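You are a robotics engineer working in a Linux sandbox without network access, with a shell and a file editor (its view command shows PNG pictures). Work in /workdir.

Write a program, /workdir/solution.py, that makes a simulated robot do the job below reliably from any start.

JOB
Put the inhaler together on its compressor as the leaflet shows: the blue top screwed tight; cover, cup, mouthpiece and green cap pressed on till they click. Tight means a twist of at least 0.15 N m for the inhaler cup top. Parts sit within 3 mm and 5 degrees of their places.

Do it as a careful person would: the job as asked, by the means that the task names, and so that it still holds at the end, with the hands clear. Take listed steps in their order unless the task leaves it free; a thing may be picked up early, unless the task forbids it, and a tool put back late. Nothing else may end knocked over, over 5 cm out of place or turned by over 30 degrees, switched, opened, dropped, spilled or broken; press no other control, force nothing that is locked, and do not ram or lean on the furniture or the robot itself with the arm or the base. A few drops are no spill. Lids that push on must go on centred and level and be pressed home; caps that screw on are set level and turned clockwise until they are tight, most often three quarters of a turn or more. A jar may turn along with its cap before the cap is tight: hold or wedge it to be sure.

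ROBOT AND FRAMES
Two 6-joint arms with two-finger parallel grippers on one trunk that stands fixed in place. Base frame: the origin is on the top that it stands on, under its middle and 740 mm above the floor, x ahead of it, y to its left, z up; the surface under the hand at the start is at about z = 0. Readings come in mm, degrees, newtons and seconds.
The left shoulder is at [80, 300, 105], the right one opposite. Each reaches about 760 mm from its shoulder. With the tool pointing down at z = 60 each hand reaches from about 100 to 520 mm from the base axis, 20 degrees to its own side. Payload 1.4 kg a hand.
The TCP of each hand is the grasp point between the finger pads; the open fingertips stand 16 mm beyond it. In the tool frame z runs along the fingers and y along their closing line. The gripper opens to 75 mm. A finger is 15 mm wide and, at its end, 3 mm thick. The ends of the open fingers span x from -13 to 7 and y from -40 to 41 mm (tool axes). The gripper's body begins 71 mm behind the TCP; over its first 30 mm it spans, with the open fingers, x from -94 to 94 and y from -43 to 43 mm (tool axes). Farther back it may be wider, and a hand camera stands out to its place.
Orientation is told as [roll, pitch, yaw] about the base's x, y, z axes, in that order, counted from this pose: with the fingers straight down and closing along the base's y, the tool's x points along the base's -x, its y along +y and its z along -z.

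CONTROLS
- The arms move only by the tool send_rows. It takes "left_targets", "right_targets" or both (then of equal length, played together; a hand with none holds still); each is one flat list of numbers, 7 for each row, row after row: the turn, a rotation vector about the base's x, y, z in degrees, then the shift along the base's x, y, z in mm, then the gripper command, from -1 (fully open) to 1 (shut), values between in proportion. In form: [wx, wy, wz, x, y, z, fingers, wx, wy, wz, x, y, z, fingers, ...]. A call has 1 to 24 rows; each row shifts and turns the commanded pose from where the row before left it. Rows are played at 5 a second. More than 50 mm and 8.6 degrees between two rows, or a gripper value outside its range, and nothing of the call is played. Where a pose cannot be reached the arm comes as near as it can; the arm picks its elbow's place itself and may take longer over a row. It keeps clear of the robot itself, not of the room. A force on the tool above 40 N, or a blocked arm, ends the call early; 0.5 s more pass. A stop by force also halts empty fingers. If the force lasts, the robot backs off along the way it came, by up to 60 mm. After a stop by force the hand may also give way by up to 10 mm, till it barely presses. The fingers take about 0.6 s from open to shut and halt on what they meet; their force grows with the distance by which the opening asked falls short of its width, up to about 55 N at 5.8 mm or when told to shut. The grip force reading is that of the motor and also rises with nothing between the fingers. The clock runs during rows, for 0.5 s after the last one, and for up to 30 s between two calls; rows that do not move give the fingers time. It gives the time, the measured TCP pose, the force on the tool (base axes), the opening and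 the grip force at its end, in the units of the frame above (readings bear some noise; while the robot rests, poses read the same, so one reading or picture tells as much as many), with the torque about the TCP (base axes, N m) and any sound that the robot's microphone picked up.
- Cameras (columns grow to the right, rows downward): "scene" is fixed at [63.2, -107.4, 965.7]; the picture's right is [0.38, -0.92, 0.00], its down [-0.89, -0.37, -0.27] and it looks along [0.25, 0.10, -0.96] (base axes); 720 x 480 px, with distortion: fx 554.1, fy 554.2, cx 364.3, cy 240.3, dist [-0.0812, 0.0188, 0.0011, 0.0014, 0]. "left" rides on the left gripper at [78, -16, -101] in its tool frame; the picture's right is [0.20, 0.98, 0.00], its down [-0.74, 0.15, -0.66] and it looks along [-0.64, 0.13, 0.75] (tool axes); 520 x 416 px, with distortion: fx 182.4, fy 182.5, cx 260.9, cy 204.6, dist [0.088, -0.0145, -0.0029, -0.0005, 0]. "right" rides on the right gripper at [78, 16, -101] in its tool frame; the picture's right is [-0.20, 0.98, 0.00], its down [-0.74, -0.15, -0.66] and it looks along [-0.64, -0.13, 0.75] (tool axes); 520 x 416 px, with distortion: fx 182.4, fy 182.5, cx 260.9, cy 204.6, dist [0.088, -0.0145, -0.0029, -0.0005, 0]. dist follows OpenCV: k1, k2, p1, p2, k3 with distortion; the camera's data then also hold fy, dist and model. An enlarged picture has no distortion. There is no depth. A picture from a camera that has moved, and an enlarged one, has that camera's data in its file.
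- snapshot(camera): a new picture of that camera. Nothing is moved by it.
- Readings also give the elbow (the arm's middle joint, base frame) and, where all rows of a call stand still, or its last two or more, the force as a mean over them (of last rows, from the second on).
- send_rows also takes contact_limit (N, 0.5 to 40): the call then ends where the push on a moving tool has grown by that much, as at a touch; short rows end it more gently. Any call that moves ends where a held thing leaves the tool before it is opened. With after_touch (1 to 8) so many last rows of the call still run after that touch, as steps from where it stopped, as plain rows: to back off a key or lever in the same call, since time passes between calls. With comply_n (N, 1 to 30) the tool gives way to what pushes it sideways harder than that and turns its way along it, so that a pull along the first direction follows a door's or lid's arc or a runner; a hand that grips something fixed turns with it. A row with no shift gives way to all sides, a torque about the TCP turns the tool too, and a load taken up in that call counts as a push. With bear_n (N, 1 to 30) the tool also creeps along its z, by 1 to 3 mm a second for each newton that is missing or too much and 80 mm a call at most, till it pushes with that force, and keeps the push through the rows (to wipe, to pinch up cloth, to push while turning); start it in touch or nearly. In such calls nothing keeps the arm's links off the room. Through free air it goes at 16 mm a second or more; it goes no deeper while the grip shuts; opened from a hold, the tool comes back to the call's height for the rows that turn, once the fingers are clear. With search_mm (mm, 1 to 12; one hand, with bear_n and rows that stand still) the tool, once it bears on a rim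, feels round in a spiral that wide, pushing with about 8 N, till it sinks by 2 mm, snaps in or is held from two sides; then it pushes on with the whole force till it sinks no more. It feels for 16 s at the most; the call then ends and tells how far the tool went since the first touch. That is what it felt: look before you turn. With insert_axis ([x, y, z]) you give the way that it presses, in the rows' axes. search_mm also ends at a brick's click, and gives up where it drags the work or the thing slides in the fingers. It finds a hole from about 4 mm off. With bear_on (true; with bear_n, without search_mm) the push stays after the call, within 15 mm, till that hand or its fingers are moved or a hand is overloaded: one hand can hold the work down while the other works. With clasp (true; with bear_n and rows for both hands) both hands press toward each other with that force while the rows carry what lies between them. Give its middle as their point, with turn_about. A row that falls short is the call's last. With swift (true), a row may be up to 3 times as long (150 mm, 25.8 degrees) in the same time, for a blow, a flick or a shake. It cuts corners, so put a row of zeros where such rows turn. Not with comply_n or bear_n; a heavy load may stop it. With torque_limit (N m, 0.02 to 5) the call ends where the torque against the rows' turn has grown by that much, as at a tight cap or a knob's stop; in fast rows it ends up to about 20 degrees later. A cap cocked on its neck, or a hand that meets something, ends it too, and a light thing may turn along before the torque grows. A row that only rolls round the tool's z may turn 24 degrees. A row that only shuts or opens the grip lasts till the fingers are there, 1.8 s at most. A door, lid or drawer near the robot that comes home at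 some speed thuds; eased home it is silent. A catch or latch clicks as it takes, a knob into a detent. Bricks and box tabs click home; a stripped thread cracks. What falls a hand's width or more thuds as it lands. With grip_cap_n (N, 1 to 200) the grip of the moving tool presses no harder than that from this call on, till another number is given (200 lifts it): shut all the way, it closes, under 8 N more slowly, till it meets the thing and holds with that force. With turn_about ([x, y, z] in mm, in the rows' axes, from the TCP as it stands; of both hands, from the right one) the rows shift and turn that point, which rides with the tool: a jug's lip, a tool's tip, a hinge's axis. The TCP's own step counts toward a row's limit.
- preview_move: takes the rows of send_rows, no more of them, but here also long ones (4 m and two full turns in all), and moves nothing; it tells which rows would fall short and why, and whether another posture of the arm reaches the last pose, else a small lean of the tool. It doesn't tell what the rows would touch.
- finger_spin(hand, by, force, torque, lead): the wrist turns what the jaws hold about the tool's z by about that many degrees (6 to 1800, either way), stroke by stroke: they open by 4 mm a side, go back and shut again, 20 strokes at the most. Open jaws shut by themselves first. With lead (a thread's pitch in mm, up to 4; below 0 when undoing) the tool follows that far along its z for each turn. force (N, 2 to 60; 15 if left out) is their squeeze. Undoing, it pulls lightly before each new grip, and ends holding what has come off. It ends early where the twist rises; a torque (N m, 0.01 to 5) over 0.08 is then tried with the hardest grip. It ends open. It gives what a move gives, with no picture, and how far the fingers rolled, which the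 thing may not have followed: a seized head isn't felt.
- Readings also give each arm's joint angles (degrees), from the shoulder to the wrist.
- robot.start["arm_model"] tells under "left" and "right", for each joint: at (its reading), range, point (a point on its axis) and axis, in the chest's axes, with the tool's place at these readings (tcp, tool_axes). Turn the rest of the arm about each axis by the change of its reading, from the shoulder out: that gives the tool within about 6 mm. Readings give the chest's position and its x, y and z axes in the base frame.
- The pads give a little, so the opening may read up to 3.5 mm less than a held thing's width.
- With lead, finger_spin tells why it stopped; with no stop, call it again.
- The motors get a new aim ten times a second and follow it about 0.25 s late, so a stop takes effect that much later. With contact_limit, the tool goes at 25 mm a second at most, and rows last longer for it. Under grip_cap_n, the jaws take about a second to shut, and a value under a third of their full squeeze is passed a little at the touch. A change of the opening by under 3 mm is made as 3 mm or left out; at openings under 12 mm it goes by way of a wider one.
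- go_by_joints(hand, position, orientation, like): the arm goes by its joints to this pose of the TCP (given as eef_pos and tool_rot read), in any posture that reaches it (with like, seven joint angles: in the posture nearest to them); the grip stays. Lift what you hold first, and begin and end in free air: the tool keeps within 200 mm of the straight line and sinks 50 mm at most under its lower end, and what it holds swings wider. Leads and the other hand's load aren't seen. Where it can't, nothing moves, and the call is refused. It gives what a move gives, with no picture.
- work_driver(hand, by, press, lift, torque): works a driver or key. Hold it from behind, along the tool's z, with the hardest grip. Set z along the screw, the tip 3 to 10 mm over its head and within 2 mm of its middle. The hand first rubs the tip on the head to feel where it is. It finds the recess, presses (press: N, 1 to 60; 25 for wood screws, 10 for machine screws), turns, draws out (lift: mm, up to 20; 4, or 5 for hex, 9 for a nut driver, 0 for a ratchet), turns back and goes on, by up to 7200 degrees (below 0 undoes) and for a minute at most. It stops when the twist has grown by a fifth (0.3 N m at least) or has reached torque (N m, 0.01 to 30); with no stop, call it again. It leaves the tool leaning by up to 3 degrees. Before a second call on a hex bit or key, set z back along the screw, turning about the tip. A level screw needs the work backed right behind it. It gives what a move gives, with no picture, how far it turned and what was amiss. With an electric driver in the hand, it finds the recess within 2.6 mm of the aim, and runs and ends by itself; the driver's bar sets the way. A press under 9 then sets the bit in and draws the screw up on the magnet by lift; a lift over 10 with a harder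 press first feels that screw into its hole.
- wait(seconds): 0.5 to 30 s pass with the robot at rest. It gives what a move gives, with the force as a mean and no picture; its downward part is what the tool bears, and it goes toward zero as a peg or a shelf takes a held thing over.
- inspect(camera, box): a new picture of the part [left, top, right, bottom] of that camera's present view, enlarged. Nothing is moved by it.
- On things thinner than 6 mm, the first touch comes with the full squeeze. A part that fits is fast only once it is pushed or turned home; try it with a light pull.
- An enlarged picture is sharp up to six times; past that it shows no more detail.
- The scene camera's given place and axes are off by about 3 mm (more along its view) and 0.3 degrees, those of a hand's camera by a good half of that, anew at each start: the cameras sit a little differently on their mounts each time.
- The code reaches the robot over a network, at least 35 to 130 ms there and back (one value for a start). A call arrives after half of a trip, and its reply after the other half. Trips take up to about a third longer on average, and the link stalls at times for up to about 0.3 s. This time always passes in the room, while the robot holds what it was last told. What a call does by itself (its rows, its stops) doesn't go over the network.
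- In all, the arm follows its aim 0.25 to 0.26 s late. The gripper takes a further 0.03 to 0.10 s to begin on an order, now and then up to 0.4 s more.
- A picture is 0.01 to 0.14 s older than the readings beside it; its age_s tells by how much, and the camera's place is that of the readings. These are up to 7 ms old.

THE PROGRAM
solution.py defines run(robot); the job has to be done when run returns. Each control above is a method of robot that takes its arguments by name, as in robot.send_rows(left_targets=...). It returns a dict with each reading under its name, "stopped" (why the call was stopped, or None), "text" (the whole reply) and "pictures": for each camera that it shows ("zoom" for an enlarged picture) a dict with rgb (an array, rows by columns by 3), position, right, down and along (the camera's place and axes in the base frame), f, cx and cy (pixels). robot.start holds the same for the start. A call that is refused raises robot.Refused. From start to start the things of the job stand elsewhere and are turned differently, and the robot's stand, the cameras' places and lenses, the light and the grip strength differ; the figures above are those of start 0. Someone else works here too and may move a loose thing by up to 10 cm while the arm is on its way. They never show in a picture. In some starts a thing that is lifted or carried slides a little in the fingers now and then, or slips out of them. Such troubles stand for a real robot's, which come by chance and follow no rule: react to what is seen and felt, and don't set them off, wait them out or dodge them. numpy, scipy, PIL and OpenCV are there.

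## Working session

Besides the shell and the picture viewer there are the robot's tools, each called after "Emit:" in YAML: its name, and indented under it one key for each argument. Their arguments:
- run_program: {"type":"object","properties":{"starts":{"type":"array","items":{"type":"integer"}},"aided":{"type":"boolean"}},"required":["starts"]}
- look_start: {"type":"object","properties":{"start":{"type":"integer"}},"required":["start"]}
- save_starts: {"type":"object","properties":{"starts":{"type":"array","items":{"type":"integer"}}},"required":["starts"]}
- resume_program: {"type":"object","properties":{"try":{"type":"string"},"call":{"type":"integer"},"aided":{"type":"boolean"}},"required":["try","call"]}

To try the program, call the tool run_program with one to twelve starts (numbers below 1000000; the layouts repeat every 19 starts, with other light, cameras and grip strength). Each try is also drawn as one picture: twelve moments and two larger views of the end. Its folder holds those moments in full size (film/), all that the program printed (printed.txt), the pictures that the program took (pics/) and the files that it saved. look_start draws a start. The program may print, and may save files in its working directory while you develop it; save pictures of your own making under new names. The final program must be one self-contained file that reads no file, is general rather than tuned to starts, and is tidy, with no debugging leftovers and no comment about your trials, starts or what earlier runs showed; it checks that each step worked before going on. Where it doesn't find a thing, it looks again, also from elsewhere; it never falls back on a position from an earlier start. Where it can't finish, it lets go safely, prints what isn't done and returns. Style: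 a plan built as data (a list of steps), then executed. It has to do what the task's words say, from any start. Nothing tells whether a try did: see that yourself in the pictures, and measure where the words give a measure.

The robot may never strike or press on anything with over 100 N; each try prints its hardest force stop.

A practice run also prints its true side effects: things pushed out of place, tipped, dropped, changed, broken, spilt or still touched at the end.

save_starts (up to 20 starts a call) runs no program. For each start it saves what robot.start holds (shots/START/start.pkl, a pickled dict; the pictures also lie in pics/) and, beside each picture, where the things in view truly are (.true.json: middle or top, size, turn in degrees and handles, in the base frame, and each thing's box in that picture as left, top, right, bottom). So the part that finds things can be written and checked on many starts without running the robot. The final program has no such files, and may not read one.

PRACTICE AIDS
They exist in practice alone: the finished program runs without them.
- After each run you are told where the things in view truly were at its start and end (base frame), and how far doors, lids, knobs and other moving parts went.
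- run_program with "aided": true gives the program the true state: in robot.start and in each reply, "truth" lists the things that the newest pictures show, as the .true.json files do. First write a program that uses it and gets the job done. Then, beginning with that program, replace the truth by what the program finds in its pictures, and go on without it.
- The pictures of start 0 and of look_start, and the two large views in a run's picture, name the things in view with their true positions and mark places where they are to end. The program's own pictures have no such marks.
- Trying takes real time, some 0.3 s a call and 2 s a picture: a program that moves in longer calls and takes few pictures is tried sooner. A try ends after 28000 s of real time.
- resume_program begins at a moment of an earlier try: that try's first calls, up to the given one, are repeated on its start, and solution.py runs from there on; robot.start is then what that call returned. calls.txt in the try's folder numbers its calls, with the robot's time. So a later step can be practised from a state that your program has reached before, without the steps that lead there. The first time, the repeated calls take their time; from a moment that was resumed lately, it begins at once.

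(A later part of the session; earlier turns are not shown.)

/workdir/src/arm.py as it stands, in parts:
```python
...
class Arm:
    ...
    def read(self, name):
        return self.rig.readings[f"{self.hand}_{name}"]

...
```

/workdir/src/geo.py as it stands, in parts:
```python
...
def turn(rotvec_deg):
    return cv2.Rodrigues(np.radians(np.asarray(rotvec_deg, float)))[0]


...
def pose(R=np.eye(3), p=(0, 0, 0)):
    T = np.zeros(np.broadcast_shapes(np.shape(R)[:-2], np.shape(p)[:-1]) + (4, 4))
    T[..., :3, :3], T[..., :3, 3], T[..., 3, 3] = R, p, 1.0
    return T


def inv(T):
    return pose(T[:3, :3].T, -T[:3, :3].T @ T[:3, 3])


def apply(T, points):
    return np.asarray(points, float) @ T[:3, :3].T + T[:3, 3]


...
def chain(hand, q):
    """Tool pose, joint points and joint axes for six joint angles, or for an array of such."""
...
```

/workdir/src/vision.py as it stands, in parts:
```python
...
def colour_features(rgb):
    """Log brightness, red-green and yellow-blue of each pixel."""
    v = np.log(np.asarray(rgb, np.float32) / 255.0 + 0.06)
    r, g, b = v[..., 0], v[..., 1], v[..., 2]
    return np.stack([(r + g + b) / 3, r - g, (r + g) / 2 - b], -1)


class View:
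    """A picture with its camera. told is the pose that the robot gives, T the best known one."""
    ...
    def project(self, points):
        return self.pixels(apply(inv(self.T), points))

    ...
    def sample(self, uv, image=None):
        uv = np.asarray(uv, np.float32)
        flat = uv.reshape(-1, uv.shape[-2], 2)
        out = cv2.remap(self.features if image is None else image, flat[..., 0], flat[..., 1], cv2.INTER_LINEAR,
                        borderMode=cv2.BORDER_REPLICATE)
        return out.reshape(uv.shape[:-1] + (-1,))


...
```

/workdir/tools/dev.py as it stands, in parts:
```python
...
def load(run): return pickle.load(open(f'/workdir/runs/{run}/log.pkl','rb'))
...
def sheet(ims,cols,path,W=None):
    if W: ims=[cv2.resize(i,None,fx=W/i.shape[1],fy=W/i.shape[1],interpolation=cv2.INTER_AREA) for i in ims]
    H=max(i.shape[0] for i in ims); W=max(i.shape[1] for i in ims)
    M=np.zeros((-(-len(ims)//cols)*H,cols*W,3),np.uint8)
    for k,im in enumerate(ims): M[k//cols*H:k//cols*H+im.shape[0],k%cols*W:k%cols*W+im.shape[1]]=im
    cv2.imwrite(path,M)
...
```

View /workdir/pics/a.png

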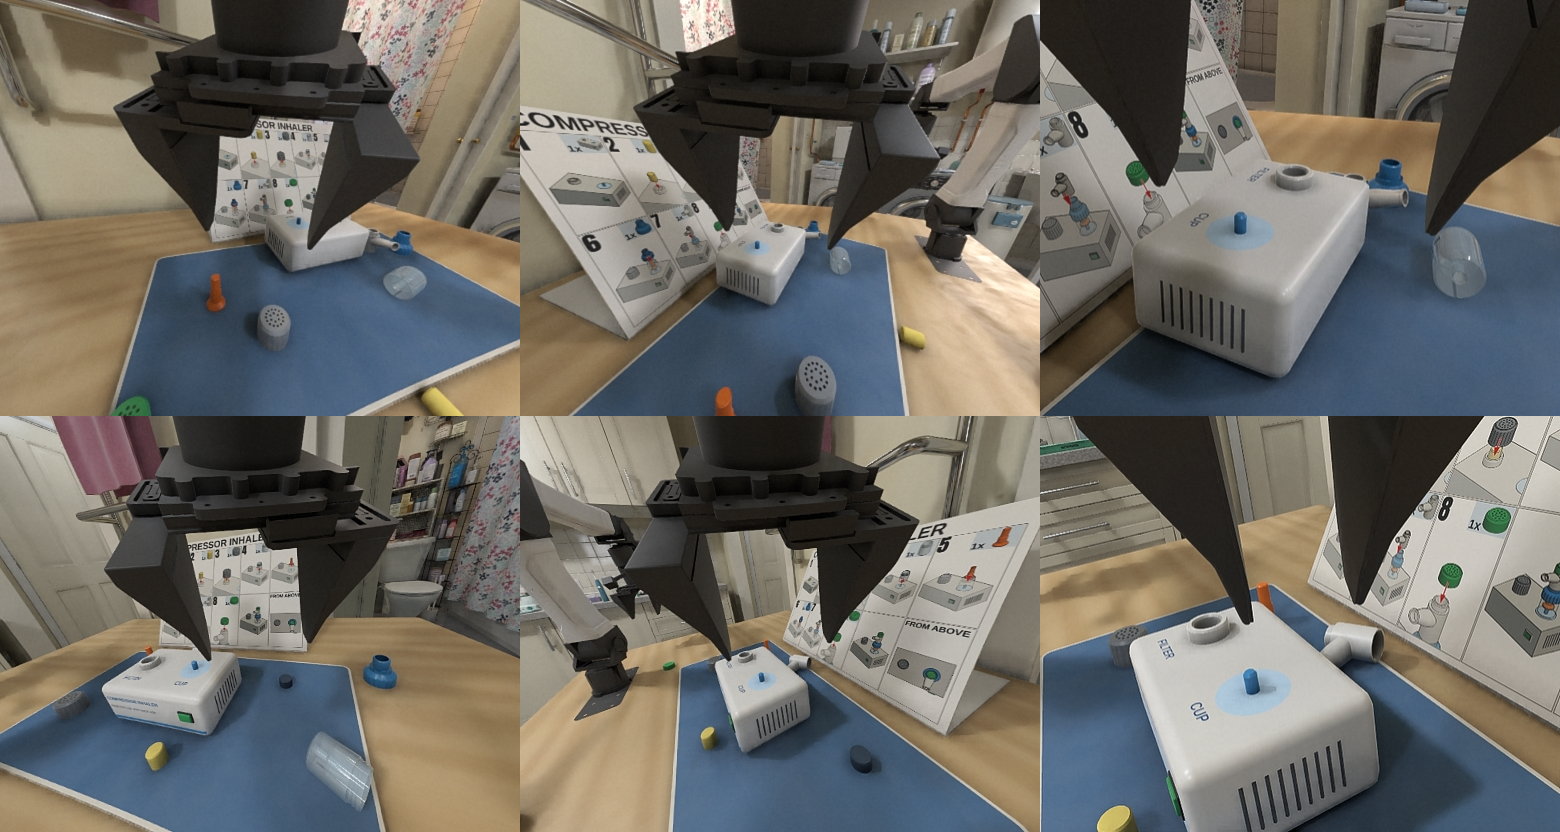

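```bash
cd /workdir && cat > tools/t11.py <<'E'
exec(open('tools/dev.py').read())
S={}
for s in list(range(19))+list(range(38,58)):
    st=pickle.load(open(f'shots/{s}/start.pkl','rb'))
    v=View(st['pictures']['scene']); F=colour_features(v.rgb)
    th={o['name']:o for o in json.load(open(f'shots/{s}/pics/000_scene.true.json'))['things']}
    c=th['inhaler compressor']; C=pose(turn([0,0,c['yaw']]),c['centre'][:2]+[0]); b=th['blue work board']; B=pose(turn([0,0,b['yaw']]),b['centre'][:2]+[0])
    def med(P): return np.median(v.sample(v.project(P)[None],F)[0],0)
    white=med(apply(C,[(x,y,76) for x in range(-70,71,10) for y in (35,40,-20,-42)]))
    mat=med(apply(B,[(x,y,8) for x in range(-240,241,20) for y in range(-110,111,20)]))
    wood=med(np.array([(x,y,0.) for x in (130,150) for y in range(-200,201,20)]))
    S.setdefault('white_abs',[]).append(white); S.setdefault('mat_abs',[]).append(mat)
    S.setdefault('mat',[]).append(mat-white); S.setdefault('wood',[]).append(wood-white); S.setdefault('disc',[]).append(med(apply(C,[(40+15*np.cos(a),15*np.sin(a),76) for a in range(12)]))-white)
    for n,o in th.items():
        if n in('inhaler compressor','blue work board','inhaler leaflet'): continue
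        l,t,r,bb=o['box']; u,w=(l+r)/2,(t+bb)/2; k=2 if 'mouth' not in n else 1.5
        f=np.median(v.sample(np.array([[(u+i*k,w+j*k) for i in(-1,0,1) for j in(-1,0,1)]]),F)[0],0)-white
        on=np.all(np.abs(apply(inv(B),o['centre'])[:2])<(255,125))
        S.setdefault(n+(' on' if on or 'medic' not in n else ' off'),[]).append(f)
for k,a in S.items():
    a=np.array(a); print(f'{k:26s}',len(a),*[np.percentile(a[:,i],[3,15,50,85,97]).round(2) for i in range(3)])
E
python3 tools/t11.py
```

```text
Traceback (most recent call last):
  File "/workdir/tools/t11.py", line 16, in <module>
    l,t,r,bb=o['box']; u,w=(l+r)/2,(t+bb)/2; k=2 if 'mouth' not in n else 1.5
             ~^^^^^^^
KeyError: 'box'
```

```bash
cd /workdir && sed -i "s/if n in('inhaler compressor','blue work board','inhaler leaflet'): continue/if n in('inhaler compressor','blue work board','inhaler leaflet') or 'box' not in o: continue/" tools/t11.py && python3 tools/t11.py
```

```text
white_abs                  39 [-0.47 -0.35 -0.19 -0.09 -0.07] [-0.03 -0.02  0.01  0.04  0.06] [-0.04 -0.03  0.01  0.04  0.08]
mat_abs                    39 [-0.98 -0.88 -0.75 -0.67 -0.63] [-0.27 -0.25 -0.23 -0.19 -0.17] [-0.4  -0.37 -0.33 -0.29 -0.26]
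mat                        39 [-0.65 -0.6  -0.57 -0.5  -0.39] [-0.24 -0.24 -0.23 -0.22 -0.22] [-0.37 -0.36 -0.34 -0.33 -0.32]
wood                       39 [-0.23 -0.21 -0.18 -0.1  -0.03] [0.12 0.12 0.13 0.13 0.14] [0.26 0.27 0.29 0.3  0.31]
disc                       39 [-0.13 -0.05 -0.03 -0.02  0.03] [-0.14 -0.13 -0.13 -0.12 -0.11] [-0.17 -0.17 -0.16 -0.15 -0.11]
felt air filter on         39 [-0.4  -0.24 -0.13 -0.06  0.04] [0.05 0.07 0.07 0.09 0.11] [0.45 0.52 0.54 0.57 0.63]
mist jet cone on           38 [-1.08 -0.94 -0.83 -0.67 -0.56] [0.57 0.58 0.59 0.61 0.62] [0.8  0.85 0.89 0.93 0.97]
air filter cover on        39 [-0.67 -0.52 -0.35 -0.26  0.17] [-0.05 -0.05 -0.04 -0.03 -0.02] [-0.11 -0.08 -0.07 -0.06 -0.03]
inhaler medicine cup on    33 [-0.15 -0.13 -0.05  0.14  0.26] [-0.11 -0.1  -0.09 -0.06 -0.02] [-0.14 -0.13 -0.11 -0.07 -0.  ]
inhaler cup top on         37 [-1.46 -0.97 -0.8  -0.6  -0.47] [-0.73 -0.67 -0.61 -0.43  0.01] [-0.74 -0.69 -0.63 -0.51  0.03]
inhaler mouthpiece on      39 [-1.01 -0.18 -0.05  0.05  0.15] [-0.01 -0.    0.01  0.01  0.02] [-0.02 -0.01  0.01  0.02  0.03]
air valve cap on           38 [-0.91 -0.78 -0.65 -0.58 -0.45] [-0.81 -0.78 -0.72 -0.66 -0.61] [0.03 0.04 0.06 0.09 0.13]
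inhaler medicine cup off   6 [-0.14 -0.12 -0.1  -0.04 -0.03] [-0.11 -0.11 -0.09 -0.08 -0.08] [-0.13 -0.13 -0.12 -0.1  -0.09]
```

```bash
cd /workdir && cat > tools/t10.py <<'E'
exec(open('tools/dev.py').read())
ims=[]
for s,i in ((20,2),(20,3),(24,6),(24,7)):
    D=pickle.load(open(f'runs/010_start{s}/data.pkl','rb')); d=D['hand'][i]; v=View(d['pic']); T=chain(d['h'],d['q'])[0]; op=d['op']
    im=(255*(v.rgb[...,::-1]/255.)**0.5).astype(np.uint8); im=cv2.resize(im,None,fx=1.5,fy=1.5,interpolation=cv2.INTER_CUBIC)
    for sg in (1,-1):
        for x,t,z in ((7,0,16),(-5,0,16),(7,3,16),(7,0,0),(-19,0,0),(7,7,0),(7,0,-20),(-37,0,-20),(7,14,-20)):
            p=(v.project(apply(T,[x,sg*(op/2+t),z]))+.5)*1.5-.5; cv2.circle(im,tuple(p.round().astype(int)),3,(0,0,255) if x==7 and t==0 else (0,255,0) if t==0 else (255,0,0),-1)
    ims.append(im[::-1,::-1][:480]); print(op,(inv(T)@v.T)[:3,3])
sheet(ims,2,'pics/a.png')
E
python3 tools/t10.py
```

```text
75.1 [  77.98  -15.39 -101.46]
30.2 [  77.74  -15.41 -101.67]
74.9 [  76.88   16.33 -101.42]
30.4 [  76.86   16.33 -101.44]
```

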